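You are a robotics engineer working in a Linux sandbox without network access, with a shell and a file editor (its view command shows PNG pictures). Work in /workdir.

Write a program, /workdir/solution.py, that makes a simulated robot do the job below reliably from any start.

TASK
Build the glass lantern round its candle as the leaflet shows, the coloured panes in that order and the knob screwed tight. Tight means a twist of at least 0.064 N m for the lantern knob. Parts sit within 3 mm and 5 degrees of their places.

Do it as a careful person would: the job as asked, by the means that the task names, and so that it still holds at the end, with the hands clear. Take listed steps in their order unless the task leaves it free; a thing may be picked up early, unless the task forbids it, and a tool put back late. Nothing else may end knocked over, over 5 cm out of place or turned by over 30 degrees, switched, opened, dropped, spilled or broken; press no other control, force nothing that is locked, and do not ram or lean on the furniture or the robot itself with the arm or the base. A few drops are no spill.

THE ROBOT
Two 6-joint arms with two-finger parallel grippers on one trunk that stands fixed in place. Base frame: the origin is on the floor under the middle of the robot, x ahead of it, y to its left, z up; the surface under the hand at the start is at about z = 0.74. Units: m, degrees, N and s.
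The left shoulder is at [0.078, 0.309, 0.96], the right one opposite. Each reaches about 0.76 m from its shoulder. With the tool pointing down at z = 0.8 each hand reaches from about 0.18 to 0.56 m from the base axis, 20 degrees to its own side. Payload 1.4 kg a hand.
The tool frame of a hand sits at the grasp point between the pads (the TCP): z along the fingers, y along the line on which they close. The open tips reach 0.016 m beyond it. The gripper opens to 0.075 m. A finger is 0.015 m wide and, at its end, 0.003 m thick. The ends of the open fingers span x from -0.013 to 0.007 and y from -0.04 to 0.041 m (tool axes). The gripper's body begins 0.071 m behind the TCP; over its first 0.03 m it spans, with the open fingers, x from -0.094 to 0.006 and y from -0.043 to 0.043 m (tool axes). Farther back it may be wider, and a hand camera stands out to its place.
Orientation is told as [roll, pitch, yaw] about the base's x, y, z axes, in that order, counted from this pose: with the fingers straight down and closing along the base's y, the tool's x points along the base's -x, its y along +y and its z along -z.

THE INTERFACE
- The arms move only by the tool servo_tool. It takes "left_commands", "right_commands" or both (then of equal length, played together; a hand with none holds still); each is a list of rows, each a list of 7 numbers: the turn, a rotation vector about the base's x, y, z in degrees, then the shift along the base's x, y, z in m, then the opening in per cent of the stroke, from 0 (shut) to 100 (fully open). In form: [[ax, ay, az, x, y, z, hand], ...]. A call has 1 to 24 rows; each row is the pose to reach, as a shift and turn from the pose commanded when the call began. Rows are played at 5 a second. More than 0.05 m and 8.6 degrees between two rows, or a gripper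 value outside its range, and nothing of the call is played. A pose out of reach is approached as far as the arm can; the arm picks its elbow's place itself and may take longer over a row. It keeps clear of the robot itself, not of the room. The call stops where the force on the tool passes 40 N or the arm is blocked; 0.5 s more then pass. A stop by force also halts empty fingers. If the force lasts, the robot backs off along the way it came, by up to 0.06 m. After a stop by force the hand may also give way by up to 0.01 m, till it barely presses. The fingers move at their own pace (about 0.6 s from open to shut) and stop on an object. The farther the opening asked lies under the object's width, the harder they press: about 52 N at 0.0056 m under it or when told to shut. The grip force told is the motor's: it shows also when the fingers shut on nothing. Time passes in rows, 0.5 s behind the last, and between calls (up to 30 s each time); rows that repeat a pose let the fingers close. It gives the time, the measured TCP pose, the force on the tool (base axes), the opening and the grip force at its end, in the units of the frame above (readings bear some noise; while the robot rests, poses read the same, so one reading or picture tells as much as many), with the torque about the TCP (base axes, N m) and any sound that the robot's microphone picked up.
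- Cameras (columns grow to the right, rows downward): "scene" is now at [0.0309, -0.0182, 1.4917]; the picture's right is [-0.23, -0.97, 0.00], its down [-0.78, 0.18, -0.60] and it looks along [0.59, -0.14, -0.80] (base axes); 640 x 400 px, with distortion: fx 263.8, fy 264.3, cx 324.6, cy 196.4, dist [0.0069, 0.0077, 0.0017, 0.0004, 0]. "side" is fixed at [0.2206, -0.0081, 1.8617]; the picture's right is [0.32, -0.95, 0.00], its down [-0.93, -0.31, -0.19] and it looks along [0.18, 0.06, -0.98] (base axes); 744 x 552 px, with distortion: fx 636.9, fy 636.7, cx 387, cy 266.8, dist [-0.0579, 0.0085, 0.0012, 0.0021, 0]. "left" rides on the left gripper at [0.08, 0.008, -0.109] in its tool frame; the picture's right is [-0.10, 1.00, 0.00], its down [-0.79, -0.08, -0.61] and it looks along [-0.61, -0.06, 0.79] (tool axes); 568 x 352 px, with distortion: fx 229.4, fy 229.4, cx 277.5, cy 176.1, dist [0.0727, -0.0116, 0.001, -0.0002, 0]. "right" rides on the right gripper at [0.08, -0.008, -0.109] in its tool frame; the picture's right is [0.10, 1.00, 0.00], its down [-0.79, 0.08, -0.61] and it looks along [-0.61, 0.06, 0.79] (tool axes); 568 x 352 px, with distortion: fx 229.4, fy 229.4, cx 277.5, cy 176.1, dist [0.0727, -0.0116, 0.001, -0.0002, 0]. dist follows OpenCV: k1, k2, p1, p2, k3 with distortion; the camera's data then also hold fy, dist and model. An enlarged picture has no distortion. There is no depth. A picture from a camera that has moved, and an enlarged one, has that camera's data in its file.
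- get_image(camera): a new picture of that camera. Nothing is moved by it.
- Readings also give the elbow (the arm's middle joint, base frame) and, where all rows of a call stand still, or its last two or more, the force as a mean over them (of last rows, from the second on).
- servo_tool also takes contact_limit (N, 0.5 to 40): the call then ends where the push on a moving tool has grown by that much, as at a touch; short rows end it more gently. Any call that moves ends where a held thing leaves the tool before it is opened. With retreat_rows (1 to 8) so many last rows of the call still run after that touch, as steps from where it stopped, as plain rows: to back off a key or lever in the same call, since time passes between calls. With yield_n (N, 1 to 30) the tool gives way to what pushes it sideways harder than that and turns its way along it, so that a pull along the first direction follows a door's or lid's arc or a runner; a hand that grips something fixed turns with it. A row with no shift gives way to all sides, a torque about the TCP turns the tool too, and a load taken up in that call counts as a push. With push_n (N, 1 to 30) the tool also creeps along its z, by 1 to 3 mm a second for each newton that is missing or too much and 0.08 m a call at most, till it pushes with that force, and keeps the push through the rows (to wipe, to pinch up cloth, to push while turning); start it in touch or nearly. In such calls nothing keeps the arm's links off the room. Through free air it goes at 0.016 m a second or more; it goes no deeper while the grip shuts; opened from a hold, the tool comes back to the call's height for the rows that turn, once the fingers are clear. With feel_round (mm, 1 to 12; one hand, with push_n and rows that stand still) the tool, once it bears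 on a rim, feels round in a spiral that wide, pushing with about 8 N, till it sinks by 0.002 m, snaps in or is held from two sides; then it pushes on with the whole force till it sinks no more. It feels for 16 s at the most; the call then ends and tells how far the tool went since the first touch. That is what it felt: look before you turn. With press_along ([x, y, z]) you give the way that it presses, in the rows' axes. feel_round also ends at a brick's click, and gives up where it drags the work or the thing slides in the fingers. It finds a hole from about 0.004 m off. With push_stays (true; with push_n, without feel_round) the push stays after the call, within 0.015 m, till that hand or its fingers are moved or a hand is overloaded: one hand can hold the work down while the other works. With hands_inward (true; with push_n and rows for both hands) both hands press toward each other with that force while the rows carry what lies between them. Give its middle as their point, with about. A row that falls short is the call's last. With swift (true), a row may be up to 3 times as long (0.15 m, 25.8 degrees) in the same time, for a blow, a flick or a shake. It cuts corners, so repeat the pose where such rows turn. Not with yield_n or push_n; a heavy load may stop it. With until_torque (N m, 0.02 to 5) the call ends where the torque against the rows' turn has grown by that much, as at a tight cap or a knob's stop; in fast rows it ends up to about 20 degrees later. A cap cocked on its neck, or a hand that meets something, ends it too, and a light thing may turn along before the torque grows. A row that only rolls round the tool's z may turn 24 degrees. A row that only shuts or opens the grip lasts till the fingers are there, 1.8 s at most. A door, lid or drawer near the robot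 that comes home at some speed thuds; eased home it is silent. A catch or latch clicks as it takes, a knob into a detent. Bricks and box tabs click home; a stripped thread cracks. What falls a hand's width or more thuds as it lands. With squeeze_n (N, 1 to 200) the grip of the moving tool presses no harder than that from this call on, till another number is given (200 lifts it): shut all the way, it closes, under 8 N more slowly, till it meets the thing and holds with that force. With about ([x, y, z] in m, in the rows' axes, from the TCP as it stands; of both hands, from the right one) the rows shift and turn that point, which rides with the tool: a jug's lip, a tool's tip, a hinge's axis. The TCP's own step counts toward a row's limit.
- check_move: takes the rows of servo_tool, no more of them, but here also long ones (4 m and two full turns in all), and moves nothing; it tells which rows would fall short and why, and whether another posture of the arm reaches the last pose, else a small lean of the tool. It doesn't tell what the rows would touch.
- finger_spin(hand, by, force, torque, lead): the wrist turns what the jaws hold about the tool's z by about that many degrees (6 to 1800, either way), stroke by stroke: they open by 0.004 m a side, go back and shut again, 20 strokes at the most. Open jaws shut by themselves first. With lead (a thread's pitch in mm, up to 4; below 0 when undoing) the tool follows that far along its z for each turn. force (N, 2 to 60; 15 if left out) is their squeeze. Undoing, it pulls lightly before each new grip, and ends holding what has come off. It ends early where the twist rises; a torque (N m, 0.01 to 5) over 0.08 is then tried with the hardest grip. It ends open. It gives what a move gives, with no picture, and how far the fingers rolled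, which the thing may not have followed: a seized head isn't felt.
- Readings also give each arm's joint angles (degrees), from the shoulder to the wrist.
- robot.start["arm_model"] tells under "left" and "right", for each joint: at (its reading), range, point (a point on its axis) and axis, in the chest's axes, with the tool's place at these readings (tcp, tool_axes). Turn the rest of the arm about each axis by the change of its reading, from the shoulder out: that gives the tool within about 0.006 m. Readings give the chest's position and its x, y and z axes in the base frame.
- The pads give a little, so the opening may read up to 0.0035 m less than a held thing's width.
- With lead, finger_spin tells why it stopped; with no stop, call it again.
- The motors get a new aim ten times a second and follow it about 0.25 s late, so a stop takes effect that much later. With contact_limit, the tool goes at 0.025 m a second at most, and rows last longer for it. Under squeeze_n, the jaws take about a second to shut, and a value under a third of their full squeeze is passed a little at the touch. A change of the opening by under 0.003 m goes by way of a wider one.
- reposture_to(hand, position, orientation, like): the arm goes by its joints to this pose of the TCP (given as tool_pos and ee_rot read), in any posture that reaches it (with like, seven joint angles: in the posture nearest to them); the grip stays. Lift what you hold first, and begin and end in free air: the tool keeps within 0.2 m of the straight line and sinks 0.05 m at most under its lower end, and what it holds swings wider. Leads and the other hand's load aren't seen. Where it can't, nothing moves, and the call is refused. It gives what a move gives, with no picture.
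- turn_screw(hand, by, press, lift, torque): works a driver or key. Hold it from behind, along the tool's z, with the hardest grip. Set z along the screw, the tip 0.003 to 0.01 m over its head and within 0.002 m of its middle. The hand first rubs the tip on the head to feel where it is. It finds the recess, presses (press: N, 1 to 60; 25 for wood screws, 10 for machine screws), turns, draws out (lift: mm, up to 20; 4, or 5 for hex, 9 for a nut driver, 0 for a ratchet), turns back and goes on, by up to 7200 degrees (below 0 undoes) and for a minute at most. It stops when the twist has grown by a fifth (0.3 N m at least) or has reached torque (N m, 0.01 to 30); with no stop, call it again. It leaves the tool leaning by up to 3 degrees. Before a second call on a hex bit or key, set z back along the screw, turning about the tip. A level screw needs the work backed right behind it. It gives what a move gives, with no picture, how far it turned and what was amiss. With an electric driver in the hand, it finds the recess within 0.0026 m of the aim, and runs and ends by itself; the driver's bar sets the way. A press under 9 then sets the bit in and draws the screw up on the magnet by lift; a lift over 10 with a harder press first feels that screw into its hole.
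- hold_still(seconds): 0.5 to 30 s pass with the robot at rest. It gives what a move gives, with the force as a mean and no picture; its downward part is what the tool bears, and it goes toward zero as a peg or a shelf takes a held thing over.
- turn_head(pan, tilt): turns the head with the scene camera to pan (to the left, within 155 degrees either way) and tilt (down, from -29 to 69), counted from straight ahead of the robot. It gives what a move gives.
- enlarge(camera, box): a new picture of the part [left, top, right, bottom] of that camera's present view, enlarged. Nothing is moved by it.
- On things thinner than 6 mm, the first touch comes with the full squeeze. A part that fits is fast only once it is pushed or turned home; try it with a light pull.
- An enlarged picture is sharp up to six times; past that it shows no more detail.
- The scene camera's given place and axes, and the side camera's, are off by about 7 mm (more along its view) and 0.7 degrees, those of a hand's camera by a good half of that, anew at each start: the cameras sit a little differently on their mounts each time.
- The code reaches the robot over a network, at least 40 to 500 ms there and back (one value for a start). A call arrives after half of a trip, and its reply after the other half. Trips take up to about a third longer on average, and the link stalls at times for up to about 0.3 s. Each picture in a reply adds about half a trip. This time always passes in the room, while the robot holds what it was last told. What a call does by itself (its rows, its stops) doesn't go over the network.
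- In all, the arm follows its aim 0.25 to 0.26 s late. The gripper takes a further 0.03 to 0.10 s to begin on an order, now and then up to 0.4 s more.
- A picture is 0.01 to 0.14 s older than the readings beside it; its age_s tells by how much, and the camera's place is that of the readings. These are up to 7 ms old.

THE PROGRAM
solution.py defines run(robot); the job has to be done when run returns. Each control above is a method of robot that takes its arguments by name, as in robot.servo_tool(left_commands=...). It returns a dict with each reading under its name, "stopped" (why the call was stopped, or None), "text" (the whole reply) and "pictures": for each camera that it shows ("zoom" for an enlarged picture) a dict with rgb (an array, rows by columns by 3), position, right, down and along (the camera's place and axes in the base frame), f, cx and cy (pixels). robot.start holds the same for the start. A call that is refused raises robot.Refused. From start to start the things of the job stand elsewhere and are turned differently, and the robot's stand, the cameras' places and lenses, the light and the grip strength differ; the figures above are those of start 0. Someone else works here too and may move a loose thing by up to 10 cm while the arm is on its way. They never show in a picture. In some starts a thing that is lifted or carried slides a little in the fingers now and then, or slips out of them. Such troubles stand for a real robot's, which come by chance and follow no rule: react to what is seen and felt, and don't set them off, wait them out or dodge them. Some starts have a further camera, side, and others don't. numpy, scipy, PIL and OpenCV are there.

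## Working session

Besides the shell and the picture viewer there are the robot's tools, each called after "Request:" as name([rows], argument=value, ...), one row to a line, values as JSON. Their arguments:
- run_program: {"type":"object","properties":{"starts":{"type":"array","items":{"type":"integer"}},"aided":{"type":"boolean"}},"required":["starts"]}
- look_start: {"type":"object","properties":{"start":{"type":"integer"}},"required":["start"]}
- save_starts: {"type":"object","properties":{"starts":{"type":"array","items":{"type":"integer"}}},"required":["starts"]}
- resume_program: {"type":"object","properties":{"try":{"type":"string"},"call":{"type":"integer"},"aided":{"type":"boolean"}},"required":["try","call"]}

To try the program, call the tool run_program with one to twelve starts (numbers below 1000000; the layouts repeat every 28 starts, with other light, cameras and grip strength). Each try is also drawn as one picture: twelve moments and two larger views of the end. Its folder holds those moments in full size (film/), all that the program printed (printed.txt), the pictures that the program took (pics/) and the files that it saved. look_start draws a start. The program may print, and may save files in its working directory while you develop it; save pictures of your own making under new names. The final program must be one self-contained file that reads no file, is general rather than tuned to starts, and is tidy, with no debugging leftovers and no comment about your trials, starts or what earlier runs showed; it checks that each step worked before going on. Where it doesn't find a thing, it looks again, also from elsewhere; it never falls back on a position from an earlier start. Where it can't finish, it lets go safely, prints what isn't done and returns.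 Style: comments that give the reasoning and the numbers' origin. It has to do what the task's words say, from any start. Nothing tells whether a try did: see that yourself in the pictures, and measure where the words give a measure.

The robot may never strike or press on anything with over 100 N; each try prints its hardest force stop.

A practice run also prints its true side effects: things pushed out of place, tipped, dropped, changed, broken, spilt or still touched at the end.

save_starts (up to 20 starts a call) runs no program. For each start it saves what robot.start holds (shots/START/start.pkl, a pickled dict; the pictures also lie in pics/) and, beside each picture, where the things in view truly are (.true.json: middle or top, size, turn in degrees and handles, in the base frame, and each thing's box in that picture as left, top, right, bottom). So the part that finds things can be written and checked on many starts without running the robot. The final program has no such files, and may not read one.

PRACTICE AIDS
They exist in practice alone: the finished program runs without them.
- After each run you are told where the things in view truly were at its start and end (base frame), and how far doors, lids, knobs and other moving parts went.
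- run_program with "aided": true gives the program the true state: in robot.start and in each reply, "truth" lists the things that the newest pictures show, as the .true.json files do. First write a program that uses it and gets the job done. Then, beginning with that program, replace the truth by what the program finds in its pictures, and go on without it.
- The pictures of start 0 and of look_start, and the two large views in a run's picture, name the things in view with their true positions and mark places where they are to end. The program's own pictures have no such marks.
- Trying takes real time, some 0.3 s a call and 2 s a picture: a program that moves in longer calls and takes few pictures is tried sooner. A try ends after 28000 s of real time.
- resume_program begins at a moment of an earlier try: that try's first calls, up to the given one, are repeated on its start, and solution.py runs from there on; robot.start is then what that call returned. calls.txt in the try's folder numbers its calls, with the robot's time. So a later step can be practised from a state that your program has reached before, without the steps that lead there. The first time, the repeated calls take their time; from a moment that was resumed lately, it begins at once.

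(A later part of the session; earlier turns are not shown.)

```bash
cd /workdir; cat src/70_kit* src/30_belief*; cat dev/ed.py dev/mock.sh
```

```text
# ---------------------------------------------------------------- the kit

IN_SLOT = spread((2, 0.2, 0.5), (1, 0.5, 0.3))    # how loosely a pane stands in its holder


def grip_at(spot, tilt):
    """The tool's pose on a part, with the pads at the spot (mm) and the fingers tilted from upright (degrees)."""
    return pose(turn([0, -tilt * DEG, 0]) @ TOOL_DOWN, np.array(spot) * MM) @ pose(p=-PAD)


class Part(Thing):
    """A thing that the hands move. Sizes go in as mm.

    width    between the fingers
    weight   in N, from how far the arm sags under it
    spots    where the pads may go, the best first
    marks    where it enters its sockets (x, y), and depth how far
    slack    how far it may be off and still enter: turns in degrees, shifts
    short    how high over its seat it is let go, because the fingers get no lower
    """

    def __init__(self, belief, name, shape, width, weight, spots, depth=0, slack=(2, (0.9, 0.9, 2)),
                 marks=((0, 0),), sockets=(), short=0):
        super().__init__(belief, name, shape, sockets)
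        self.width, self.opening, self.weight = width * MM, (width + 18) * MM, weight
        self.marks, self.depth, self.short = at_height(marks, 0), depth * MM, short * MM
        self.slack = spread(*slack) * [1, 1, 1 if shape.symmetry else 10, 1, 1, 1]
        choices = np.array([(*spot, tilt) for spot in spots for tilt in range(0, 81, 5)])
        # Once fallen it is gripped from any side, with the fingertips 5 mm short of what it lies on.
        shallow = pose(p=min(width / 2 - 15, 0) * MM * UP)
        rescues = [grip_at(spot, tilt) @ shallow
                   for spot in (spots[0], shape.middle / MM) for tilt in range(-135, 136, 10)]
        self.grips = np.array([grip_at(spot, tilt) for *spot, tilt in choices] + rescues)
        self.rescue = np.arange(len(self.grips)) >= len(choices)
        # At a tilt of 15 degrees the hand's camera sees most; a low grip outlasts a slide.
        self.merits = np.ones(len(self.grips))
        self.merits[~self.rescue] -= np.abs(choices - [*spots[0], 15]) @ [2 * MM, 0, 12 * MM, 0.15 * DEG]
        self.home = None                # the parent and the pose that it was taken from
        self.host = self.seat = None    # the thing that it goes into, and its pose there
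        self.seated = False

    @property
    def held(self):
        return isinstance(self.parent, Arm)

    @property
    def on_host(self):
        return self.host is not None and self.parent is self.host

    @property
    def target(self):
        return self.host.pose @ self.seat

    @property
    def fallen(self):
        """Loose, and not upright on the table."""
        return self.parent is None and (self.value[2, 2] < np.cos(10 * DEG) or self.value[2, 3] > TABLE + 10 * MM)


class Kit(Scene):
    """The lantern's parts, and finding them."""

    def __init__(self, robot):
        super().__init__(robot)
        belief, corners = self.belief, rectangle(PITCH)
        self.post_holder = Thing(belief, "post holder", block_shape(210, 52, 24),
                                 [(x, 0, 24) for x in (-81, -27, 27, 81)])
        self.pane_holder = Thing(belief, "pane holder", block_shape(170, 120, 28),
                                 [(x, y, 28) for y in (-47, 47) for x in (-63, -21, 21, 63)])
        # The base is taken by the wall between its recess and one of its sides.
        self.base = Part(belief, "base", base_shape(), 51.5, 1, [(0, 50, 24), (0, -50, 24)],
                         sockets=[(x, y, BASE_TOP) for x, y in [(0, 0), *corners]])
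        self.cup = Part(belief, "cup", cup_shape(), 47, 0.6, [(0, 0, 24)], 16, sockets=[(0, 0, 32)], short=6)
        self.candle = Part(belief, "candle", candle_shape(), 38, 0.7, [(0, 0, 48)], 27.5, (2, (1.3, 1.3, 2)))
        grooves = [(x, y, POST_TOP) for x, y in ((8, 0), (0, 8), (-8, 0), (0, -8))]
        self.posts = [Part(belief, f"post {k + 1}", post_shape(), 20, 0.4, [(0, 0, 112)], TENON,
                           (1.5, (0.9, 0.9, 2)), sockets=grooves + [(0, 0, POST_TOP + 10)]) for k in range(4)]
        self.panes = [Part(belief, colour + " pane", pane_shape(colour), PANE[1], 0.9,
                           [(0, 0, 95), (20, 0, 103), (30, 0, 108), (20, 0, 114)], 125,
                           ((1.2, 0.8, 0.5), (0.7, 0.5, 2)), [(-47, 0), (47, 0)])
                      for colour in ("blue", "green", "yellow", "red")]
        self.roof = Part(belief, "roof", roof_shape(), 33, 3, [(0, 0, 55)], 10, ((1, 1, 0.7), (1, 1, 2)),
                         corners, [(0, 0, STUD_TOP)])
        self.knob = Part(belief, "knob", knob_shape(), 28, 0.7, [(0, 0, 16)], STUD_TOP - CHIMNEY_TOP,
                         (2, (0.7, 0.7, 2)))
        for part in self.parts:
            part.host = self.roof if part is self.knob else self.base
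        for part, z in ((self.cup, 10), (self.candle, 14.5), (self.roof, 151), (self.knob, CHIMNEY_TOP)):
            part.seat = placed(0, 0, z * MM)
        for post, pane in zip(self.posts, self.panes):    # they lean, but their feet stay
            post.rattle, pane.rattle = spread(3, (0.5, 0.5, 0.2)), spread((2.5, 0.5, 1), (1.5, 1, 0.5))

    @property
    def parts(self):
        """In the leaflet's order."""
        return [self.cup, self.candle, *self.posts, *self.panes, self.roof, self.knob]

    @property
    def slender(self):
        """The parts that stand only in a holder."""
        return self.posts + self.panes

    def inspect(self, part, camera):
        """Checks a part that one camera has found after a mishap. A near look from another
        side tells whether it is really there, how far off, and which way round."""
        points, eye = part.hull[::len(part.hull) // 12], self.cameras[camera].pose[:3, 3]
        ray = (points[0] - eye) / norm(points[0] - eye)
        doubts = np.array([np.outer(ray, ray) * MM ** 2 + np.eye(3) * (0.1 * MM) ** 2] * len(points))
        for arm in sorted(self.arms.values(), key=lambda arm: norm(points[0] - shoulder(arm.hand))):
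            if not arm.load and self.watch(arm, points, doubts, np.eye(3)):
                there = (self.look(arm.hand, [part])[0] is not False if part.parent
                         else self.identify(part, arm.hand, [part.pose], self.SURE, eye))
                self.park(arm)
                part.known = there
                break
        return part.known

    def search(self, thing, fallen=False):
        """Finds a thing, which may have fallen: with the head, else with each hand
        from over the table, else on the tables beside it."""
        def found(camera, beyond=0):
            return (self.find(thing, camera, self.SURE if fallen else self.SEEN, beyond)
                    or fallen and self.find(thing, camera, self.SEEN, beyond, fallen) and self.inspect(thing, camera))

        if found("scene"):
            return
        for arm, x in product(self.arms.values(), (0.5, 0.35)):
            focus = np.array([x, self.table[:, 1].mean() + 0.15 * SIDE[arm.hand], TABLE + 0.1])
            postures, eyes = self.viewpoints(arm, focus, 60 * MM)
            if len(postures) and not arm.load:
                self.travel(arm, postures[eyes[:, 2].argmax()])
                found(arm.hand)
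                self.park(arm)
                if thing.known:
                    return
        if not found("scene", beyond=0.2):
            raise Trouble(f"the {thing.name} is not to be seen")

    def review(self):
        """Checks that what stands loose on the table is still in its place. Returns what isn't."""
        loose = [thing for thing in (self.base, self.pane_holder, self.post_holder, *self.parts)
                 if thing.parent is None]
        known = [thing for thing in loose if thing.known]
        for thing, seen in zip(known, self.look("scene", known)):
            thing.known = seen or self.look("scene", [thing])[0] is not False
        return [thing for thing in loose if not thing.known]

    def survey(self):
        """Finds everything, the large things first, so that they aren't taken for small ones."""
        self.park_all(self.arms.values())
        self.overview()
        for thing in (self.roof, self.base, self.pane_holder, self.post_holder):
            self.search(thing)
        for k, (post, pane) in enumerate(zip(self.posts, self.panes)):
            post.parent, pane.parent = self.post_holder, self.pane_holder
            post.reset(placed(post.parent.sockets[k, 0], 0, 9 * MM), spread((0.3, 0.3, 2), 0.5))
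            pane.reset(placed(pane.parent.sockets[k, 0], 0, 8 * MM, 90 * DEG), IN_SLOT)
            post.known = pane.known = True
        for thing in (self.candle, self.cup, self.knob):
            self.search(thing)
        self.read_colours()
        for arm in self.arms.values():
            self.calibrate(arm, self.base)
            self.park(arm)

    def read_colours(self):
        """Gives each pane the slot whose upper part shows most of its colour."""
        self.look("scene", self.panes)
        view = self.picture("scene", np.concatenate([pane.hull for pane in self.panes]))
        face = np.mgrid[-45:46:5, 0:1, 70:120:5].reshape(3, -1).T * MM
        slots = [view.index(view.pixels(apply(inv(self.cameras["scene"].pose) @ pane.pose, face)))
                 for pane in self.panes]
        votes = np.array([[view.mask(pane.shape.colour)[slot].mean() for slot in slots] for pane in self.panes])
        order = max(permutations(range(4)), key=lambda order: votes[range(4), order].sum())
        for pane, T in zip(self.panes, [self.panes[k].value for k in order]):
            pane.reset(T, IN_SLOT)


# ---------------------------------------------------------------- what is believed
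# The readings are off by degrees and the fits are to half a millimetre, so one
# Kalman filter holds every unknown: the arms' and cameras' errors and the pose
# of each thing. Every picture of a known thing sharpens all of them together.

SLOTS = 6 * 30


def adjoint(T):
    """Takes a small turn and shift in the frame T into the frame that T is given in."""
    A = np.kron(np.eye(2), T[:3, :3])
    A[3:, :3] = np.cross(T[:3, 3], T[:3, :3].T).T
    return A


class Belief:
    def __init__(self):
        self.covariance = np.zeros((SLOTS, SLOTS))
        self.unknowns = []

    def correct(self, change):
        for unknown in self.unknowns:
            unknown.correct(change[unknown.slot])


class Unknown:
    """Six numbers of the belief."""

    def __init__(self, belief, value, sigma):
        self.belief = belief
        self.slot = slice(6 * len(belief.unknowns), 6 * len(belief.unknowns) + 6)
        belief.unknowns.append(self)
        self.reset(value, sigma)

    def reset(self, value, sigma, keep=0.0):
        """Starts afresh, but for the share keep of the old ties to the other unknowns."""
        P = self.belief.covariance
        P[self.slot] *= keep
        P[:, self.slot] *= keep
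        P[self.slot, self.slot] += (1 - keep ** 2) * np.diag(np.square(sigma))
        self.value = value

    def correct(self, change):
        self.value = self.value + change


class Frame(Unknown):
    """A pose that rides on a parent; without one it stands in the room."""

    def __init__(self, belief, parent, value, sigma):
        super().__init__(belief, value, sigma)
        self.parent = parent

    def correct(self, change):
        self.value = self.value @ from_twist(change)

    @property
    def pose(self):
        return self.parent.pose @ self.value if self.parent else self.value

    def sensitivity(self):
        """How the frame moves in the room with each number of the belief."""
        J = self.parent.sensitivity() if self.parent else np.zeros((6, SLOTS))
        J[:, self.slot] += adjoint(self.pose)
        return J

    def against(self, other):
        """The same as seen from another frame, in this one's own axes."""
        return adjoint(inv(self.pose)) @ (self.sensitivity() - (other.sensitivity() if other else 0))

    def doubt(self, other):
        """Covariance of this pose as seen from another frame."""
        J = self.against(other)
        return J @ self.belief.covariance @ J.T + np.diag(spread(0.001, 0.001) ** 2)

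    def ride_on(self, parent):
        A = np.eye(SLOTS)
        A[self.slot] = self.against(parent)
        self.belief.covariance = A @ self.belief.covariance @ A.T
        self.value = inv(parent.pose) @ self.pose if parent else self.pose
        self.parent = parent

    def loosen(self, covariance):
        self.belief.covariance[self.slot, self.slot] += covariance

    def observe(self, other, relative, information):
        """Takes in the likeliest pose in the other frame and how firmly it was measured."""
        J, C = self.against(other), self.doubt(other)
        PJ = self.belief.covariance @ J.T
        for _ in range(2):    # once more, since a correction by degrees isn't linear
            gap = to_twist(inv(self.pose) @ other.pose @ relative)
            self.belief.correct(PJ @ np.linalg.solve(C, gap))
        gain = np.linalg.solve(np.eye(6) + information @ C, information)
        self.belief.covariance -= PJ @ (gain + gain.T) @ PJ.T / 2
def sub(f,a,b):
    import glob
    f=glob.glob(f'/workdir/src/{f}*')[0] if '/' not in f else f
    s=open(f).read(); assert s.count(a)==1,(f,a,s.count(a)); open(f,'w').write(s.replace(a,b))
def between(f,a,b,new):
    import glob
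    f=glob.glob(f'/workdir/src/{f}*')[0] if '/' not in f else f
    s=open(f).read(); assert s.count(a)==1,(f,a,s.count(a)); i=s.index(a); j=s.index(b,i+len(a)) if b else len(s); open(f,'w').write(s[:i]+new+s[j:])
cd /workdir; export OMP_NUM_THREADS=1; python3 dev/mock.py ${1:-0 26} > /tmp/m1.txt 2>&1 & FAIL=0.06 python3 dev/mock.py ${2:-12 23} > /tmp/m2.txt 2>&1; wait; tail -qn 25 /tmp/m1.txt /tmp/m2.txt
```

```bash
cd /workdir; ls runs | tail -12; grep -E "CHECKPOINT|TROUBLE|ROBOT|> take" runs/035_start13/log.txt | head -40; cat dev/wrap.py
```

```text
034_start3
034_start4
034_start6
034_start8
035_start10
035_start11
035_start13
035_start15
035_start3
035_start5
035_start7
035_start9
40 t59 CHECKPOINT fit_part cup
41 t59 CHECKPOINT make_room
41 t59 > take left base ease 0.99 tilt 20 pad [  0. -50.  24.] q [-30.  59. -25. -49.  13.  41.]
68 t107 > take left cup ease 0.53 tilt 20 pad [ 0.  0. 24.] q [-19.  13.  55. -76. -19. -64.]
79 t139 CHECKPOINT enter left cup
103 t179 CHECKPOINT fit_part candle
105 t179 > take left candle ease 1.00 tilt 15 pad [ 0.  0. 48.] q [-62.  57. -29. -43.  -0.   1.]
114 t201 CHECKPOINT enter left candle
139 t239 CHECKPOINT fit_part post 3
141 t239 > take left post 3 ease 0.79 tilt 40 pad [  0.   0. 112.] q [   4.   18.   25.  -35.  -40. -100.]
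145 t248 TROUBLE in fit_part post 3 : the post 3 is not where it was
145 t248 CHECKPOINT recover
154 t263 CHECKPOINT fit_part post 3
155 t263 > take left post 3 ease 0.77 tilt 40 pad [  0.   0. 112.] q [   4.   18.   24.  -34.  -40. -101.]
160 t274 TROUBLE in fit_part post 3 : the post 3 is not where it was
160 t274 CHECKPOINT recover
169 t289 CHECKPOINT fit_part post 3
170 t289 > take left post 3 ease 0.78 tilt 40 pad [  0.   0. 112.] q [   4.   18.   24.  -34.  -40. -101.]
175 t300 TROUBLE in fit_part post 3 : the post 3 is not where it was
175 t300 CHECKPOINT recover
184 t315 CHECKPOINT fit_part post 3
185 t315 > take left post 3 ease 0.73 tilt 40 pad [  0.   0. 112.] q [   4.   19.   24.  -34.  -40. -101.]
190 t326 TROUBLE in fit_part post 3 : the post 3 is not where it was
190 t326 CHECKPOINT recover
199 t341 CHECKPOINT fit_part post 3
200 t341 > take left post 3 ease 0.73 tilt 40 pad [  0.   0. 112.] q [   4.   19.   24.  -33.  -40. -101.]
205 t352 TROUBLE in fit_part post 3 : the post 3 is not where it was
205 t352 CHECKPOINT recover
214 t367 CHECKPOINT fit_part post 3
215 t367 > take left post 3 ease 0.72 tilt 40 pad [  0.   0. 112.] q [   4.   19.   24.  -33.  -40. -101.]
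220 t379 TROUBLE in fit_part post 3 : the post 3 is not where it was
220 t379 CHECKPOINT recover
229 t394 CHECKPOINT fit_part post 3
230 t394 > take left post 3 ease 0.72 tilt 40 pad [  0.   0. 112.] q [   4.   19.   24.  -33.  -40. -101.]
235 t405 TROUBLE in fit_part post 3 : the post 3 is not where it was
235 t405 CHECKPOINT recover
244 t420 CHECKPOINT fit_part post 3
245 t420 > take left post 3 ease 0.72 tilt 40 pad [  0.   0. 112.] q [   4.   19.   24.  -33.  -40. -101.]
250 t431 TROUBLE in fit_part post 3 : the post 3 is not where it was
250 t431 CHECKPOINT recover

# ================= debugging wrapper (not part of the final program)
import os, sys, pickle, time, types, traceback
cv2.setNumThreads(1)
np.set_printoptions(precision=2, suppress=True, linewidth=200)
class D: calls=0; t=0; n=0; fits=[]; truth=[]; log=None; view=None; pic=None; job=None
def say(*a):
    if D.log is None: os.makedirs('dbg',exist_ok=True); D.log=open('log.txt','w',buffering=1)
    print('%d t%.0f'%(D.calls,D.t),*a,file=D.log)
def tw(T): d=to_twist(T); return '[%.1f %.1f %.1f | %.1f %.1f %.1f]'%(*d[:3]/DEG,*d[3:]/MM)
class Proxy:
    def __init__(s,r): s.r=r; s.start=r.start; s.Refused=r.Refused
    def __getattr__(s,name):
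        f=getattr(s.r,name)
        def g(**k):
            D.calls+=1
            r=f(**k)
            D.t=r.get('time',D.t) or D.t
            if 'zoom' in r.get('pictures',{}): D.pic=r['pictures']['zoom']; D.truth=r.get('truth') or []
            else:
                odd=[l for l in r['text'].split('\n') if not l.startswith(('left_','right_','time','chest','head')) and l.strip()]
                txt=' / '.join(odd)
                if r['stopped'] or txt not in D.__dict__.get('common',()): say('   ROBOT',name,r['stopped'],txt[:300]) if (r['stopped'] or any(w in txt.lower() for w in ('sound','heard','click','thud','crack','reach','short','micro'))) else None
            return r
        return g
def _draw(view,fits):
    im=view.rgb.copy()
    for f in fits:
        for p,g in zip(f.pixels,f.good): cv2.circle(im,tuple(np.rint(p*16).astype(int)),9,(0,255,0) if g else (255,0,255),-1,cv2.LINE_AA,4)
    return im
_pic,_try,_look=Scene.picture,Scene.try_fit,Scene.look
def picture_(s,camera,*a,**k):
    v=_pic(s,camera,*a,**k); D.view=v; D.fits=[]
    if v: cv2.imwrite('dbg/%04d.jpg'%D.calls,v.rgb[...,::-1],[1,92])
    return v
def try_(s,camera,view,thing,*a):
    E=inv(s.cameras[camera].pose)@thing.pose
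    r=_try(s,camera,view,thing,*a)
    q=D.fits[-1][1] if a else 0
    if a and not (r and r.quality>max(.7,q.quality+min(.08,.35*(1-q.quality))+4/len(q.good))): return r
    D.fits.append((thing,r,E,'JUMP-' if a else '')); return r
def look_(s,camera,things,*a,**k):
    v=_look(s,camera,things,*a,**k)
    if D.view:
        cv2.imwrite('dbg/%04d.jpg'%D.calls,_draw(D.view,{t:f for t,f,*_ in D.fits if f}.values())[...,::-1],[1,88])
        say('  look',camera,*['%s:%s'%(j+t.name.replace(' ','_'),f and '%.2f/%d%s'%(f.quality,len(f.good),tw(inv(E)@f.pose))) for t,f,E,j in D.fits])
    return v
Scene.picture,Scene.try_fit,Scene.look=picture_,try_,look_
_follow=Arm.follow
def follow_(s,path,*a,**k):
    try: return _follow(s,path,*a,**k)
    finally:
        W=s.frames(np.array(path)[-1])[-1]
        say('  move',s.hand[0],(s.pose[:3,3]/MM).round().astype(int),'err',((s.pose[:3,3]-W[:3,3])/MM).round(1),'dq',(s.joints-np.array(path)[-1])/DEG,'w%.1f'%(s.width/MM),'F',getattr(s,'reply',{}).get(s.hand+'_ft_force'),'Tz',getattr(s,'reply',{}).get(s.hand+'_ft_torque',[0]*3)[2])
Arm.follow=follow_
_land=Arm.land
def land_(s,goal,point,*a):
    n=s.landings.copy(); _land(s,goal,point,*a); say('  land',''.join(str(j+1) if s.landings[j]>n[j] else '.' for j in range(6)),tw(inv(goal)@s.pose@point),'trim',(s.trim/DEG).round(1))
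Arm.land=land_
_pursue=Arm.pursue
def pursue_(s,T,*a):
    _pursue(s,T,*a); say('  pursue',s.hand[0],(s.pose[:3,3]/MM).round().astype(int),'err',((s.pose[:3,3]-T[:3,3])/MM).round(1),(turn_vector(s.pose[:3,:3]@T[:3,:3].T)/DEG).round(1),'F',s.reply[s.hand+'_ft_force'],s.reply[s.hand+'_ft_torque'])
Arm.pursue=pursue_
class _P(pickle.Pickler):
    def persistent_id(s,o):
        if isinstance(o,Proxy): return 'robot'
        if isinstance(o,(type,types.FunctionType)) and globals().get(getattr(o,'__name__',''))is o and o.__module__==Arm.__module__: return o.__name__
def checkpoint(job,what=''):
    with open('dbg/ck%04d.pkl'%D.calls,'wb') as f: _P(f,2).dump(job)
    say('CHECKPOINT',what)
def restore(path,robot):
    class U(pickle.Unpickler):
        def persistent_load(s,k): return robot if k=='robot' else globals()[k]
    D.calls=int(path[-8:-4]); old=U(open(path,'rb')).load()
    new=Job(types.SimpleNamespace(start=pickle.load(open('/workdir/shots/0/start.pkl','rb'))))
    pairs=list(zip(old.belief.unknowns,new.belief.unknowns))+[(old.arms[h],new.arms[h]) for h in SIDE]
    for o,n in pairs:
        for k,v in n.__dict__.items():
            if k not in o.__dict__ or (isinstance(o,Thing) and k not in('belief','slot','value','parent','known','seat','seated','name','home','host')): setattr(o,k,v)
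    old.arms['left'].other,old.arms['right'].other=old.arms['right'],old.arms['left']
    for k,v in new.__dict__.items():
        if k not in old.__dict__: setattr(old,k,v)
    return old
def traced(cls,name,ck=False):
    f=getattr(cls,name)
    def g(s,*a,**k):
        what=' '.join([name]+[getattr(x,'name',None) or x.hand for x in a if isinstance(x,(Thing,Arm))])
        checkpoint(s,what) if ck else say('>',what)
        try: return f(s,*a,**k)
        except Trouble as e:
            if not getattr(e,'told',0): e.told=1; say('TROUBLE in',what,':',e)
            raise
    setattr(cls,name,g)
RESUME=None
def main(robot): _run(robot)
_run=globals().get('run')
def run(robot):
    say('start'); t=time.process_time()
    try: main(Proxy(robot))
    except Exception: say(traceback.format_exc()); print('CRASH',traceback.format_exc()[-300:])
    say('END cpu %.0f'%(time.process_time()-t))
_take,_sight,_height=Job.take,Job.sight,Job.height
def take_(s,part,ease,arm,grip):
    say('> take',arm.hand,part.name,'ease %.2f tilt %.0f'%(ease,np.arccos(-grip[2,2])/DEG),'pad',apply(grip,PAD)/MM,'q',(arm.posture(part.pose@grip)/DEG).round()); return _take(s,part,ease,arm,grip)
def sight_(s,part,*a,**k):
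    r=_sight(s,part,*a,**k); g,gs=s.goal(part); say('  off',tw(inv(g)@part.pose),'tgt',tw(inv(part.likest(part.target,part.pose))@part.pose),'sd',np.sqrt(np.diag(part.doubt(gs[0])))/spread(1,1)); return r
def height_(s,part):
    r=_height(s,part); m='  at '+tw(inv(s.goal(part)[0])@part.pose)+(' F%s'%part.parent.reply[part.parent.hand+'_ft_force'] if isinstance(part.parent,Arm) else '')
    if m!=D.__dict__.get('last'): say(m); D.last=m
    return r
Job.take,Job.sight,Job.height=take_,sight_,height_
for n in ('fit_part','enter','screw','make_room','recover'): traced(Job,n,True)
for n in ('lower','let_go','locate','shift_base','set_aside','put_back','put_down','search','survey','inspect','move','plan_righting'): traced(Job,n)
_dip=Arm.dip
def dip_(s,d,*a):
    if d>0: say('  peck')
    _dip(s,d,*a)
Arm.dip=dip_
_build=Job.build
def build_(s):
    _build(s)
    if not s.robot.start.get('truth'): return
    s.picture('scene',np.concatenate([p.hull for p in s.parts+[s.base]]))
    tr=D.truth if isinstance(D.truth,list) else D.truth.get('things')
    pickle.dump(tr,open('endtruth.pkl','wb'))
Job.build=build_
_step=Arm.get_in_step
def step_(s):
    m=s.motors.copy(); _step(s); say('  in_step',s.hand,s.in_step,'moved',(s.motors-m)/DEG,'strain',(s.command-s.motors)/DEG)
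Arm.get_in_step=step_
_ident=Scene.identify
def ident_(s,thing,camera,c,least,eye=None):
    Q=[]; old=Scene.try_fit
    def tf(s_,cam,v,th,*a):
        r=_try(s_,cam,v,th,*a); Q.append(r and '%.2f/%d'%(r.quality,len(r.good)))
        if r and r.quality>=max(float(q[:4]) for q in Q if q): cv2.imwrite('dbg/%04d.jpg'%D.calls,_draw(v,[r])[...,::-1],[1,88])
        return r
    Scene.try_fit=tf
    try: ok=_ident(s,thing,camera,c,least,eye)
    finally: Scene.try_fit=old
    say('  identify',camera,thing.name,least,'fallen'*(eye is not None),sorted([q for q in Q if q],key=lambda q:17/int(q[5:])-float(q[:4]))[:4],ok,*([(apply(thing.pose,thing.shape.middle)/MM).round(),thing.pose[:3,2]] if ok else []),[np.round(np.array(t.get('centre',[0,0,0]))*1000) for t in (D.truth if isinstance(D.truth,list) else D.truth.get('things',[])) if thing.name.split()[0] in t.get('name','')][:4])
    return ok
Scene.identify=ident_
```

```bash
cd /workdir; awk '$1>=139 && $1<=146' runs/035_start13/log.txt | cut -c1-260; ls runs/035_start13/dbg | sed -n 60,90p; cat src/50_arm*
```

```text
139 t239   look scene base:0.98/191[-0.0 -0.0 0.0 | 0.1 -0.2 -0.0] cup:0.97/67[-0.0 0.0 0.0 | -0.0 -0.0 0.0] candle:0.92/26[0.3 0.1 0.0 | -0.1 0.3 -0.1]
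139 t239   off [0.1 -0.0 0.1 | -1.3 1.0 0.5] tgt [0.1 -0.0 0.1 | 0.3 0.2 0.4] sd [0.64 0.66 5.03 0.56 0.52 0.36]
139 t239 CHECKPOINT fit_part post 3
140 t239   look scene base:0.99/130[0.0 -0.0 0.0 | 0.0 0.0 -0.0] pane_holder:0.94/18[0.0 -0.0 0.0 | -0.0 0.0 -0.0] post_holder:0.97/61[0.0 0.0 -0.0 | -0.0 0.0 -0.0] roof:0.97/376[-0.0 -0.0 -0.0 | -0.0 0.0 0.1] knob:0.50/133[-0.0 0.0 -0.0 | -0.0 0.0 0.0]
141 t239   look scene knob:0.67/133[-0.0 -0.0 0.0 | -0.0 -0.0 0.0]
141 t239 > take left post 3 ease 0.79 tilt 40 pad [  0.   0. 112.] q [   4.   18.   25.  -35.  -40. -100.]
142 t245   move l [356 273 924] err [0.6 0.2 4.6] dq [ 0.05 -0.67 -0.3   0.3  -0.06  0.29] w38.4 F [0.1, 0.1, 0.2] Tz 0.03
143 t245   look left post_3:1.00/92[-0.0 -0.2 -0.1 | -1.6 1.3 -0.2]
144 t248   move l [354 260 864] err [0.5 2.3 0.6] dq [ 0.4  -0.12 -0.03  0.1   0.09 -0.21] w38.4 F [-0.3, 0.2, 0.0] Tz -0.02
145 t248   look left post_3:None
145 t248 TROUBLE in fit_part post 3 : the post 3 is not where it was
145 t248 CHECKPOINT recover
146 t250   move l [354 260 864] err [-0.1  0.1  0.1] dq [-0.   -0.02 -0.01  0.06  0.05 -0.  ] w38.4 F [-0.6, 0.9, -0.1] Tz 0.0
0109.jpg
0111.jpg
0115.jpg
0116.jpg
0118.jpg
0119.jpg
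0121.jpg
0122.jpg
0123.jpg
0124.jpg
0128.jpg
0129.jpg
0131.jpg
0132.jpg
0138.jpg
0139.jpg
0140.jpg
0141.jpg
0143.jpg
0145.jpg
0150.jpg
0153.jpg
0154.jpg
0155.jpg
0158.jpg
0160.jpg
0165.jpg
0168.jpg
0169.jpg
0170.jpg
0173.jpg


# ---------------------------------------------------------------- an arm

class Trouble(Exception):
    """A step did not go as meant."""


# Properties of this kind of arm, from comparing commands, readings and pictures.
PLAY = 0.165 * DEG                                    # the first joint's gear play, each way
STIFFNESS = np.array([80, 80, 80, 10, 10, 10])        # N m per radian
LAG = np.array([0.3, 0.8, 0.55, 0.45, 0.25, 0.15]) * DEG       # by friction, after a slow move
SCATTER = np.array([0.05, 0.15, 0.15, 0.1, 0.09, 0.1]) * DEG   # of where a joint comes to rest
SAG = np.array([0, 0.75, 1.2, 1.8, 3.5, 0]) * DEG     # of the links, per metre of the hand's lever
WANDER = np.array([0.07, 0.04, 0.04, 0.06, 0.06, 0.06]) * DEG  # what all that leaves unexplained
# Moves that surely get past friction and play: upward, and of the joints that don't pitch.
HOP = 25 * MM
SWING = np.array([0.8, 0, 0, 0, 1.2, 1.2]) * DEG


def eased(length):
    """Shares of a way of so many full rows, starting softly and dying away:
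    soft joints ring after a sudden stop and then stick anywhere."""
    for count in range(3, 999):
        rows = np.arange(count)
        steps = np.minimum(1, np.minimum(0.4 * 2.0 ** rows, 0.03 * 2.4 ** rows[::-1]))
        if steps.sum() >= length:
            return np.cumsum(steps) / steps.sum()


def resampled(path, marks, wanted):
    return np.stack([np.interp(wanted, marks, column) for column in np.transpose(path)], -1)


class Arm:
    """Postures and poses here are the true ones as far as they are known;
    only motors and command are in the robot's own terms."""

    def __init__(self, robot, belief, hand):
        self.robot, self.hand, self.reply = robot, hand, robot.start
        self.other = None
        self.in_step = False
        self.motors = self.command = read_joints(robot.start, hand)
        self.lag = LAG.copy()
        self.forget_spot()
        self.slack = 0.0
        self.opening = self.width = STROKE
        self.load = None
        self.root = Frame(belief, None, pose(p=shoulder(hand)), spread((0.4, 0.8, 0.1), (11, 6, 6)))
        self.zero = Unknown(belief, np.zeros(6), np.array([0.6, 0.6, 0.6, 3, 3, 3]) * DEG)
        self.sag = Unknown(belief, SAG, 0.7 * SAG)
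        self.wander = Unknown(belief, np.zeros(6), WANDER)
        self.mount = inv(forward(hand, self.motors)) @ camera_pose(robot.start["pictures"][hand])
        self.camera = Frame(belief, self, self.mount, spread(0.35, 3))

    def forget_spot(self):
        """What makes up for friction is learnt anew at each spot."""
        self.trim = np.zeros(6)    # added to the commands of plain moves
        self.lead = np.zeros(6)    # the same for landings
        self.landings = np.zeros(6)
        self.pitch = None

    def error(self, q):
        """How far the links stand from the motors, and the levers of the hand's weight."""
        lever = levers(self.hand, q, np.array([-44, 0, -96]) * MM)    # about where that weight acts
        return self.zero.value + self.wander.value + self.sag.value * lever, lever

    @property
    def joints(self):
        return self.motors + self.error(self.motors + self.zero.value)[0] + self.slack * np.eye(6)[0]

    @property
    def stand(self):
        return self.root.value @ pose(p=-shoulder(self.hand))

    @property
    def pose(self):
        return self.frames(self.joints)[-1]

    def frames(self, q):
        return [self.stand @ F for F in link_frames(self.hand, q)]

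    def posture(self, T):
        return inverse(self.hand, inv(self.stand) @ T)

    def room(self, q):
        return joint_room(q - self.zero.value)

    def screws(self):
        """How the tool moves in the room with each joint."""
        return np.array([adjoint(F)[:, k] for F, k in zip(self.frames(self.joints), JOINT_AXES)]).T

    def sensitivity(self):
        J, screws = self.root.sensitivity(), self.screws()
        J[:, self.zero.slot] = J[:, self.wander.slot] = screws
        J[:, self.sag.slot] = screws * self.error(self.joints)[1]
        return J

    def note(self, reply):
        """Takes in a new reading. The first link stays behind until its play is used up."""
        self.reply, self.width, motors = reply, reply[self.hand + "_width"], read_joints(reply, self.hand)
        moved = motors - self.motors
        self.slack = np.clip(self.slack - moved[0], -PLAY, PLAY)
        self.motors = motors
        keep = np.exp(-norm(moved) / (25 * DEG) - min(abs(moved[0]) / DEG, 0.5))
        self.wander.reset(self.wander.value * keep, WANDER, keep)

    def play(self, commands, **options):
        """Plays joint commands as rows. None may be out of range: that would cut the call short."""
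        commands = np.clip(commands, JOINT_MIN + DEG, JOINT_MAX - DEG)
        for some in np.split(commands, range(24, len(commands), 24)):
            start, strain = forward(self.hand, self.command), self.command - self.motors
            rows = [np.r_[turn_vector(T[:3, :3] @ start[:3, :3].T) / DEG,
                          T[:3, 3] - start[:3, 3], 100 * self.opening / STROKE].tolist()
                    for T in forward(self.hand, some)]
            reply = self.robot.servo_tool(**{self.hand + "_commands": rows}, **options)
            for arm in (self, self.other):    # a waiting arm creeps by up to 2 mm a minute
                arm.note(reply)
            self.command, stopped = some[-1], self.reply["stopped"]
            if stopped or "out of reach" in self.reply["text"]:
                self.command, self.in_step = self.motors + (0 if stopped else strain), False
                raise Trouble(f"the {self.hand} arm {stopped or 'fell short'}")
            if self.load and not self.holds(self.load):
                raise Trouble(f"the {self.load.name} has left the fingers")

    def get_in_step(self):
        """Rows count from the robot's last aim, which is only guessed at the start
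        and after a call was cut short. In free air, this sets it outright."""
        T = forward(self.hand, self.command)
        angles = Rotation.from_matrix(T[:3, :3] @ TOOL_DOWN).as_euler("xyz", degrees=True)
        with suppress(self.robot.Refused):
            self.note(self.robot.reposture_to(hand=self.hand, position=T[:3, 3].tolist(), orientation=angles.tolist(),
                                              like=list(self.reply[self.hand + "_joint angles"])))
            self.in_step = True

    def rows(self, path, pace):
        """The path cut into rows; pace is the most that the tool goes in one."""
        path = resampled(path, np.arange(len(path)), np.arange(16 * len(path) - 15) / 16)
        T = forward(self.hand, path)
        # A row of 30 mm is paired with one of 7 degrees, which is inside the robot's limits.
        turns = norm(np.diff(T[:, :3, :3], axis=0), axis=(1, 2)) / np.sqrt(2) * 30 * MM / (7 * DEG)
        marks = np.r_[0, np.cumsum(np.maximum(norm(np.diff(T[:, :3, 3], axis=0), axis=1), turns))]
        return resampled(path, marks, eased(marks[-1] / pace) * marks[-1])

    def drive(self, path, pace):
        self.play(self.rows([self.command, *path], pace))

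    def order(self, postures):
        """The command that would bring the arm to a posture if there were no friction."""
        if np.any(self.room(postures) < -2.9 * DEG):
            raise Trouble(f"out of the {self.hand} arm's reach")
        command = postures - self.error(postures)[0]
        if self.load:
            centre = apply(self.load.value, self.load.shape.middle)
            command -= self.load.weight * levers(self.hand, postures, centre) / STIFFNESS
        return command

    def follow(self, path, pace=30 * MM):
        self.drive(self.order(np.array(path)) + self.trim, pace)

    def learn(self, posture, share):
        """Makes up in later commands for a share of what the last one fell short of the posture."""
        self.trim += share * (posture - self.joints).clip(-2 * DEG, 2 * DEG)

    def line(self, start, end):
        """Postures that take the tool straight from one pose to another."""
        twist = to_twist(inv(start) @ end)
        count = int(max(norm(twist[3:]) / (6 * MM), norm(twist[:3]) / (3 * DEG))) + 2
        return self.posture(np.array([start @ from_twist(twist * s) for s in np.linspace(0, 1, count)]))

    def glide(self, T, pace=10 * MM):
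        self.follow(self.line(self.pose, T)[1:], pace)

    def pursue(self, T, pace=5 * MM):
        """Like glide, but it keeps the strain that is on the joints, so each call that falls short pushes harder."""
        self.drive(self.command + self.order(self.line(self.pose, T)[1:]) - self.order(self.joints), pace)

    def miss(self, goal, point, slack):
        """How far point, a pose that rides with the tool, is from goal in units
        of slack, and how far it goes with each joint."""
        here = inv(self.pose @ point)
        return to_twist(here @ goal) / slack, adjoint(here) @ self.screws() / slack[:, None]

    def descent(self, point):
        """Turns of the pitching joints per metre that point sinks straight down. The tool
        pitches a little with it, so that none of the three is slow enough to stick. That
        pitch is kept for the spot, since the lag changes sides with a joint's direction."""
        J = jacobian(self.hand, self.joints, point[:3, 3])[3:, 1:4]
        outward = turn(UP * self.joints[0])[:, 0]
        pitches = np.linspace(-2, 2, 17)
        ways = np.linalg.solve([outward @ J, J[2], np.ones(3)], [0 * pitches, 0 * pitches - 1, pitches]).T
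        if self.pitch is None:
            briskness = (np.abs(ways) * HOP / LAG[1:4]).min(1).clip(0, 3.5)
            self.pitch = np.argmax(briskness - 0.1 * np.abs(pitches))
        return np.r_[0, ways[self.pitch], 0, 0]

    def land(self, goal, point, slack):
        """Hops up and comes down with point on goal. Sticking joints make no small steps, but
        the same way down repeats to some 0.5 mm. Joints 1, 5 and 6 swing back and forth at the
        top if that gains more than their scatter loses; else friction holds them still."""
        miss, J = self.miss(goal, point, slack)
        choices = []
        for moving in product((0, 1), [1], [1], [1], (0, 1), (0, 1)):
            step = np.linalg.lstsq(J * moving, miss, rcond=None)[0]
            choices.append((norm(miss - J @ step) ** 2 + norm(J * moving * SCATTER) ** 2, moving, step))
        _, moving, step = min(choices)
        end, swing, down = self.joints + step, SWING * moving, HOP * self.descent(point)
        self.lead = np.where(self.landings, self.lead, self.lag * np.sign(down + SWING))
        order = np.where(moving, self.order(end) + self.lead, self.command)
        rows = [*self.rows([self.command, order - down - swing], 15 * MM)]
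        if swing.any():
            rows += [order - down - share * swing for share in (0.6, 0.25, 0.08, 0)]
        # The last rows let it creep to a halt before it is read.
        self.play([*rows, *self.rows([order - down, order], 4 * MM), order, order])
        if moving[0]:
            self.slack = -PLAY
        self.landings += moving
        self.lead += moving / self.landings.clip(1.3, 3) * (end - self.joints).clip(-DEG, DEG)
        self.lag += 0.1 * ((self.lead * np.sign(down + SWING)).clip(0, 2 * LAG) - self.lag) * moving

    def dip(self, depth, point):
        self.drive([self.command + depth * self.descent(point)], 4 * MM)

    def grip(self, opening, **options):
        self.opening = min(opening, STROKE)
        self.play([self.command], **options)

    def holds(self, part):
        """The pads give, so the opening reads up to 3.5 mm under the width."""
        return max(part.width - 4.5 * MM, 1 * MM) < self.width < part.width + 2 * MM
```

```bash
cd /workdir; python3 -c "
import cv2,numpy as np
a=[cv2.imread('runs/035_start13/dbg/%04d.jpg'%n) for n in (143,145,140,141)]
a=[cv2.resize(x,(640,400)) for x in a]
cv2.imwrite('/tmp/v.png',np.vstack([np.hstack(a[:2]),np.hstack(a[2:])]))"; cat src/40_vision*
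```

```text
# ---------------------------------------------------------------- pictures

# Hue and its half range (degrees), least and most saturation, least brightness.
COLOURS = {"table": (217, 14, 0.2, 0.6, 60), "grey": (0, 181, 0, 0.2, 60),
           "pale": (0, 181, 0, 0.22, 150), "warm": (28, 38, 0.14, 1, 25),
           "wax": (35, 40, 0, 0.55, 80), "red": (355, 20, 0.45, 1, 25),
           "yellow": (42, 20, 0.4, 1, 40), "green": (130, 45, 0.4, 1, 20),
           "blue": (236, 18, 0.52, 1, 25)}
DIRECTIONS = 12    # edges are sorted into so many directions


class View:
    """An enlarged picture (these have no distortion), made ready for matching edges."""

    def __init__(self, picture):
        self.rgb = np.ascontiguousarray(picture["rgb"])
        self.f, self.centre = picture["f"], np.array([picture["cx"], picture["cy"]])
        self.size = np.array(self.rgb.shape[1::-1])
        values = self.rgb.astype(np.float32) + 8
        # Squaring undoes the camera's gamma, which would draw edges to their dark side.
        self.light = cv2.GaussianBlur(values ** 2, (0, 0), 0.8)
        # The root does the opposite, so that edges in the shade are found too.
        soft = cv2.GaussianBlur(22 * np.sqrt(values), (0, 0), 1.1)
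        gx, gy = cv2.Sobel(soft, cv2.CV_32F, 1, 0), cv2.Sobel(soft, cv2.CV_32F, 0, 1)
        channel = np.hypot(gx, gy).argmax(2)[..., None]
        gx, gy = (np.take_along_axis(g, channel, 2)[..., 0] for g in (gx, gy))
        self.grain = np.median(np.hypot(gx, gy))
        edges = cv2.Canny((4 * gx).astype(np.int16), (4 * gy).astype(np.int16),
                          32 + 6 * self.grain, 72 + 12 * self.grain, L2gradient=True) > 0
        rows, columns = np.nonzero(edges)
        angles = np.arctan2(gy[edges], gx[edges])
        self.gaps = np.full((DIRECTIONS, *edges.shape), 99, np.float32)
        for k in range(DIRECTIONS):
            blank = np.ones(edges.shape, np.uint8)
            blank[rows, columns] = np.abs(np.sin(angles - k * np.pi / DIRECTIONS)) > 0.3
            self.gaps[k, 1:-1, 1:-1] = cv2.distanceTransform(blank, cv2.DIST_L2, 3)[1:-1, 1:-1].clip(0, 99)

    def pixels(self, points):
        return self.centre + self.f * points[..., :2] / np.maximum(points[..., 2:], 0.01)

    def inside(self, pixels, margin=4):
        return ((pixels > margin) & (pixels < self.size - 1 - margin)).all(-1)

    def index(self, pixels):
        whole = np.rint(pixels).clip(0, self.size - 1).astype(int)
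        return whole[..., 1], whole[..., 0]

    def mask(self, colour):
        hue, half, least, most, bright = COLOURS[colour]
        h, s, v = cv2.split(cv2.cvtColor(cv2.GaussianBlur(self.rgb.astype(np.float32), (0, 0), 1),
                                         cv2.COLOR_RGB2HSV))
        return (np.abs((h - hue + 180) % 360 - 180) < half) & (s >= least) & (s <= most) & (v > bright)

    def across(self, points, tangents):
        """Pixels of points on edges, and the unit vectors across the edges there."""
        pixels = self.pixels(points)
        along = self.pixels(points + 0.1 * MM * tangents) - pixels
        return pixels, along[..., ::-1] * [-1, 1] / (norm(along, axis=-1, keepdims=True) + 1e-12)

    def match(self, pixels, normals, tolerance):
        """About the share of the points that have an edge of their direction so near."""
        k = np.rint(np.arctan2(normals[..., 1], normals[..., 0]) * DIRECTIONS / np.pi).astype(int)
        return (1 / (1 + (self.gaps[(k % DIRECTIONS, *self.index(pixels))] / tolerance) ** 2)).mean(-1)

    def snap(self, pixels, normals, reach):
        """How far along each normal the best edge lies, and its contrast (0 if none)."""
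        steps = np.arange(-reach - 1.5, reach + 1.6, 0.5)
        lines = pixels[:, None] + steps[:, None] * normals[:, None]
        aside = normals[:, None, ::-1] * [1.5, -1.5]
        profile = np.mean([cv2.remap(self.light, (lines + k * aside).astype(np.float32), None,
                                     cv2.INTER_CUBIC, borderMode=cv2.BORDER_REPLICATE)
                           for k in (-1, 0, 1)], 0)
        slope = norm(profile[:, 2:] - profile[:, :-2], axis=2)
        before, here, after, steps = slope[:, :-2], slope[:, 1:-1], slope[:, 2:], steps[2:-2]
        soft = 22 * np.abs(profile) ** 0.25
        contrast = norm(soft[:, 3:-1] - soft[:, 1:-3], axis=2)
        contrast *= (here >= before) & (here > after) & (contrast > 2 + 0.3 * self.grain)
        merit = contrast / (contrast + 8) * np.exp(-0.85 * (steps / reach) ** 2)
        best = np.arange(len(merit)), merit.argmax(1)
        peak = 0.25 * (after - before)[best] / np.maximum((2 * here - before - after)[best], 1e-6)
        return steps[best[1]] + peak.clip(-0.25, 0.25), contrast[best]


def edge_samples(shape, view, T, hidden=None, margin=4):
    """Points on the edges that show with the shape at T in the camera's frame,
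    some 6 pixels apart, with their tangents and the numbers of their edges."""
    eye = inv(T)[:3, 3]
    segments, numbers = shape.segments(eye)
    ends = view.pixels(apply(T, segments))
    counts = (norm(ends[:, 1] - ends[:, 0], axis=1) // 6).clip(1, 80).astype(int)
    which = np.repeat(np.arange(len(segments)), counts)
    share = np.concatenate([np.arange(1, n + 1) / (n + 1) for n in counts])
    along = segments[which, 1] - segments[which, 0]
    points = segments[which, 0] + share[:, None] * along
    # Of glass only the outline shows well: edges with none of it behind them either.
    tested = 2 * points - eye if shape.glass else points
    shown = view.inside(view.pixels(apply(T, points)), margin)
    shown &= ~shape.hides(eye, tested, -0.1 * MM)
    if hidden and shown.any():
        shown[shown] = ~hidden(apply(T, points[shown]))
    return points[shown], (along / norm(along, axis=1)[:, None])[shown], numbers[which][shown]


def search(view, T, samples, doubt, random):
    """The twist of the pose T, within its doubt, that lays the samples best on edges.
    Random poses are bred with a shrinking tolerance."""
    points, tangents, numbers = samples
    # Short edges get more than their share: they alone fix a long thing lengthwise.
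    shares = np.cumsum(np.bincount(numbers)[numbers] ** -0.5)
    some = np.searchsorted(shares, np.linspace(0, shares[-1], 160))
    points, seen = points[some], apply(T, points[some])
    pixels, normals = view.across(seen, tangents[some] @ T[:3, :3].T)
    root = np.linalg.cholesky(doubt)
    moves = (np.cross(root[:3].T[:, None], points) + root[3:].T[:, None]) @ T[:3, :3].T
    flow = (view.pixels(seen + moves / 100) - pixels).reshape(6, -1) * 100
    power, modes = np.linalg.eigh(flow @ flow.T / len(points))
    swing = np.sqrt(np.maximum(power, 1e-9))    # pixels per standard deviation of each mode
    moves = modes.T @ moves.reshape(6, -1)
    tolerance = max(1.5, swing.max() / 7)
    count = int(np.clip(30 * np.maximum(swing / tolerance, 1).prod(), 200, 3000))
    brood = np.r_[np.zeros((1, 6)), random.normal(0, 1.3, (count, 6))]
    while True:
        moved = view.pixels(seen + (brood @ moves).reshape(len(brood), -1, 3))
        merit = view.match(moved, normals, tolerance) - 0.004 * (brood ** 2).sum(1)
        best = brood[np.argsort(-merit)[:max(count // 80, 10)]]
        if tolerance < 1.5:
            return root @ modes @ best[0]
        scatter = random.normal(size=(20 * len(best), 6)) * np.minimum(0.6 * tolerance / swing, 0.5)
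        brood = np.r_[best, np.repeat(best, 20, 0) + scatter]
        tolerance *= 0.75


Fit = namedtuple("Fit", "pose information quality pixels good")


def fit(shape, view, expected, doubt, hidden, random):
    """The shape's likeliest pose in the camera's frame; None if too little of it is in view.
    The quality is the share of the samples that end on an edge."""
    samples = edge_samples(shape, view, expected, hidden, -20)
    if len(samples[0]) < 15:
        return None
    T = expected @ from_twist(search(view, expected, samples, doubt, random))
    prior = inv(doubt)
    for reach in (5, 4, 3, 2.5, 2.5):
        points, tangents, numbers = edge_samples(shape, view, T, hidden)
        if len(points) < 15:
            return None
        seen = apply(T, points)
        pixels, normals = view.across(seen, tangents @ T[:3, :3].T)
        offsets, contrast = view.snap(pixels, normals, reach)
        scale = view.f / seen[:, 2]
        slope = np.c_[normals, -(normals * seen[:, :2]).sum(1) / seen[:, 2]] * scale[:, None] @ T[:3, :3]
        J = np.c_[np.cross(points, slope), slope]
        # Each sample has 0.3 px of noise. All of an edge share a further 0.15 px, and
        # its bevel, so a long edge counts little more than a short one.
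        shared = np.hypot(0.15, shape.bevel * scale)
        trust = contrast / (contrast + 6) / (0.3 ** 2 + np.bincount(numbers)[numbers] * shared ** 2)
        misses, pull = offsets, prior @ to_twist(inv(expected) @ T)
        for _ in range(3):
            weights = trust / (1 + (misses / (0.25 * reach + shared)) ** 2) ** 2
            information = J.T @ (J * weights[:, None])
            step = np.linalg.solve(information + prior, J.T @ (weights * offsets) - pull)
            misses = offsets - J @ step
        T = T @ from_twist(step)
    good = (contrast > 0) & (np.abs(misses) < 0.6 + 2.5 * shared)
    return Fit(T, information, good.mean(), view.pixels(apply(T, points)), good)


def sweep(shape, view, camera, rests, wanted, on_table):
    """Poses on the table, best first, at which the shape (lying as one of rests says)
    covers wanted pixels and its edges fall on the picture's."""
    step = max(4 * MM, shape.radius / 14)    # 4 degrees move its rim by as much
    spots = np.mgrid[0.1:1.0:step, -0.65:0.65:step].reshape(2, -1).T
    spots = np.c_[spots, np.full(len(spots), TABLE)][on_table(spots) > 0]
    into_view = inv(camera)
    centres = apply(into_view, spots + UP * apply(rests[0], shape.middle)[2])
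    near = cv2.dilate(wanted.astype(np.uint8), np.ones((25, 25))) > 0
    spots = spots[near[view.index(view.pixels(centres))] & view.inside(view.pixels(centres))]
    if not len(spots):
        return []
    # Turns are counted from the line of sight, so that the same edges show at every spot.
    bearing = np.arctan2(*(spots - camera[:3, 3]).T[1::-1])
    frames = np.tile(np.eye(4), (len(spots), 1, 1))
    frames[:, :3, :3], frames[:, :3, 3] = Rotation.from_rotvec(np.outer(bearing, UP)).as_matrix(), spots
    probes = shape.hull[np.linspace(0, len(shape.hull) - 1, 16).astype(int)] * 0.75 + shape.middle * 0.25
    merits, poses = [], []
    all_round = np.arange(0, 2 * np.pi, step / shape.radius)
    for rest in [placed(0, 0, 0, yaw) @ rest for rest in rests
                 for yaw in (shape.yaws if abs(rest[2, 2]) > 0.99 else all_round)]:
        T = into_view @ frames @ rest
        filled = wanted[view.index(view.pixels(carried(T, probes)))].mean(1)
        T, filled = T[filled > 0.5], filled[filled > 0.5]
        if len(T):
            points, tangents, _ = edge_samples(shape, view, T[len(T) // 2], margin=-999)
            some = np.linspace(0, len(points) - 1, 70).astype(int)
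            pixels, normals = view.across(carried(T, points[some]),
                                          tangents[some] @ np.swapaxes(T[:, :3, :3], 1, 2))
            merit = view.match(pixels, normals, 0.8 * step * view.f / T[:, 2:3, 3]) * (1 + filled)
            best = np.argsort(-merit)[:200]
            merits.append(merit[best])
            poses.append(camera @ T[best])
    found, ends = [], [(0, 0, 0), 2 * shape.middle * UP]
    for T in np.concatenate(poses)[np.argsort(-np.concatenate(merits))[:300 * len(rests)]] if poses else []:
        if len(found) < 2 + len(rests) and all(norm(apply(T - other, ends), axis=1).max() > 3 * step for other in found):
            found.append(T)
    return found
```

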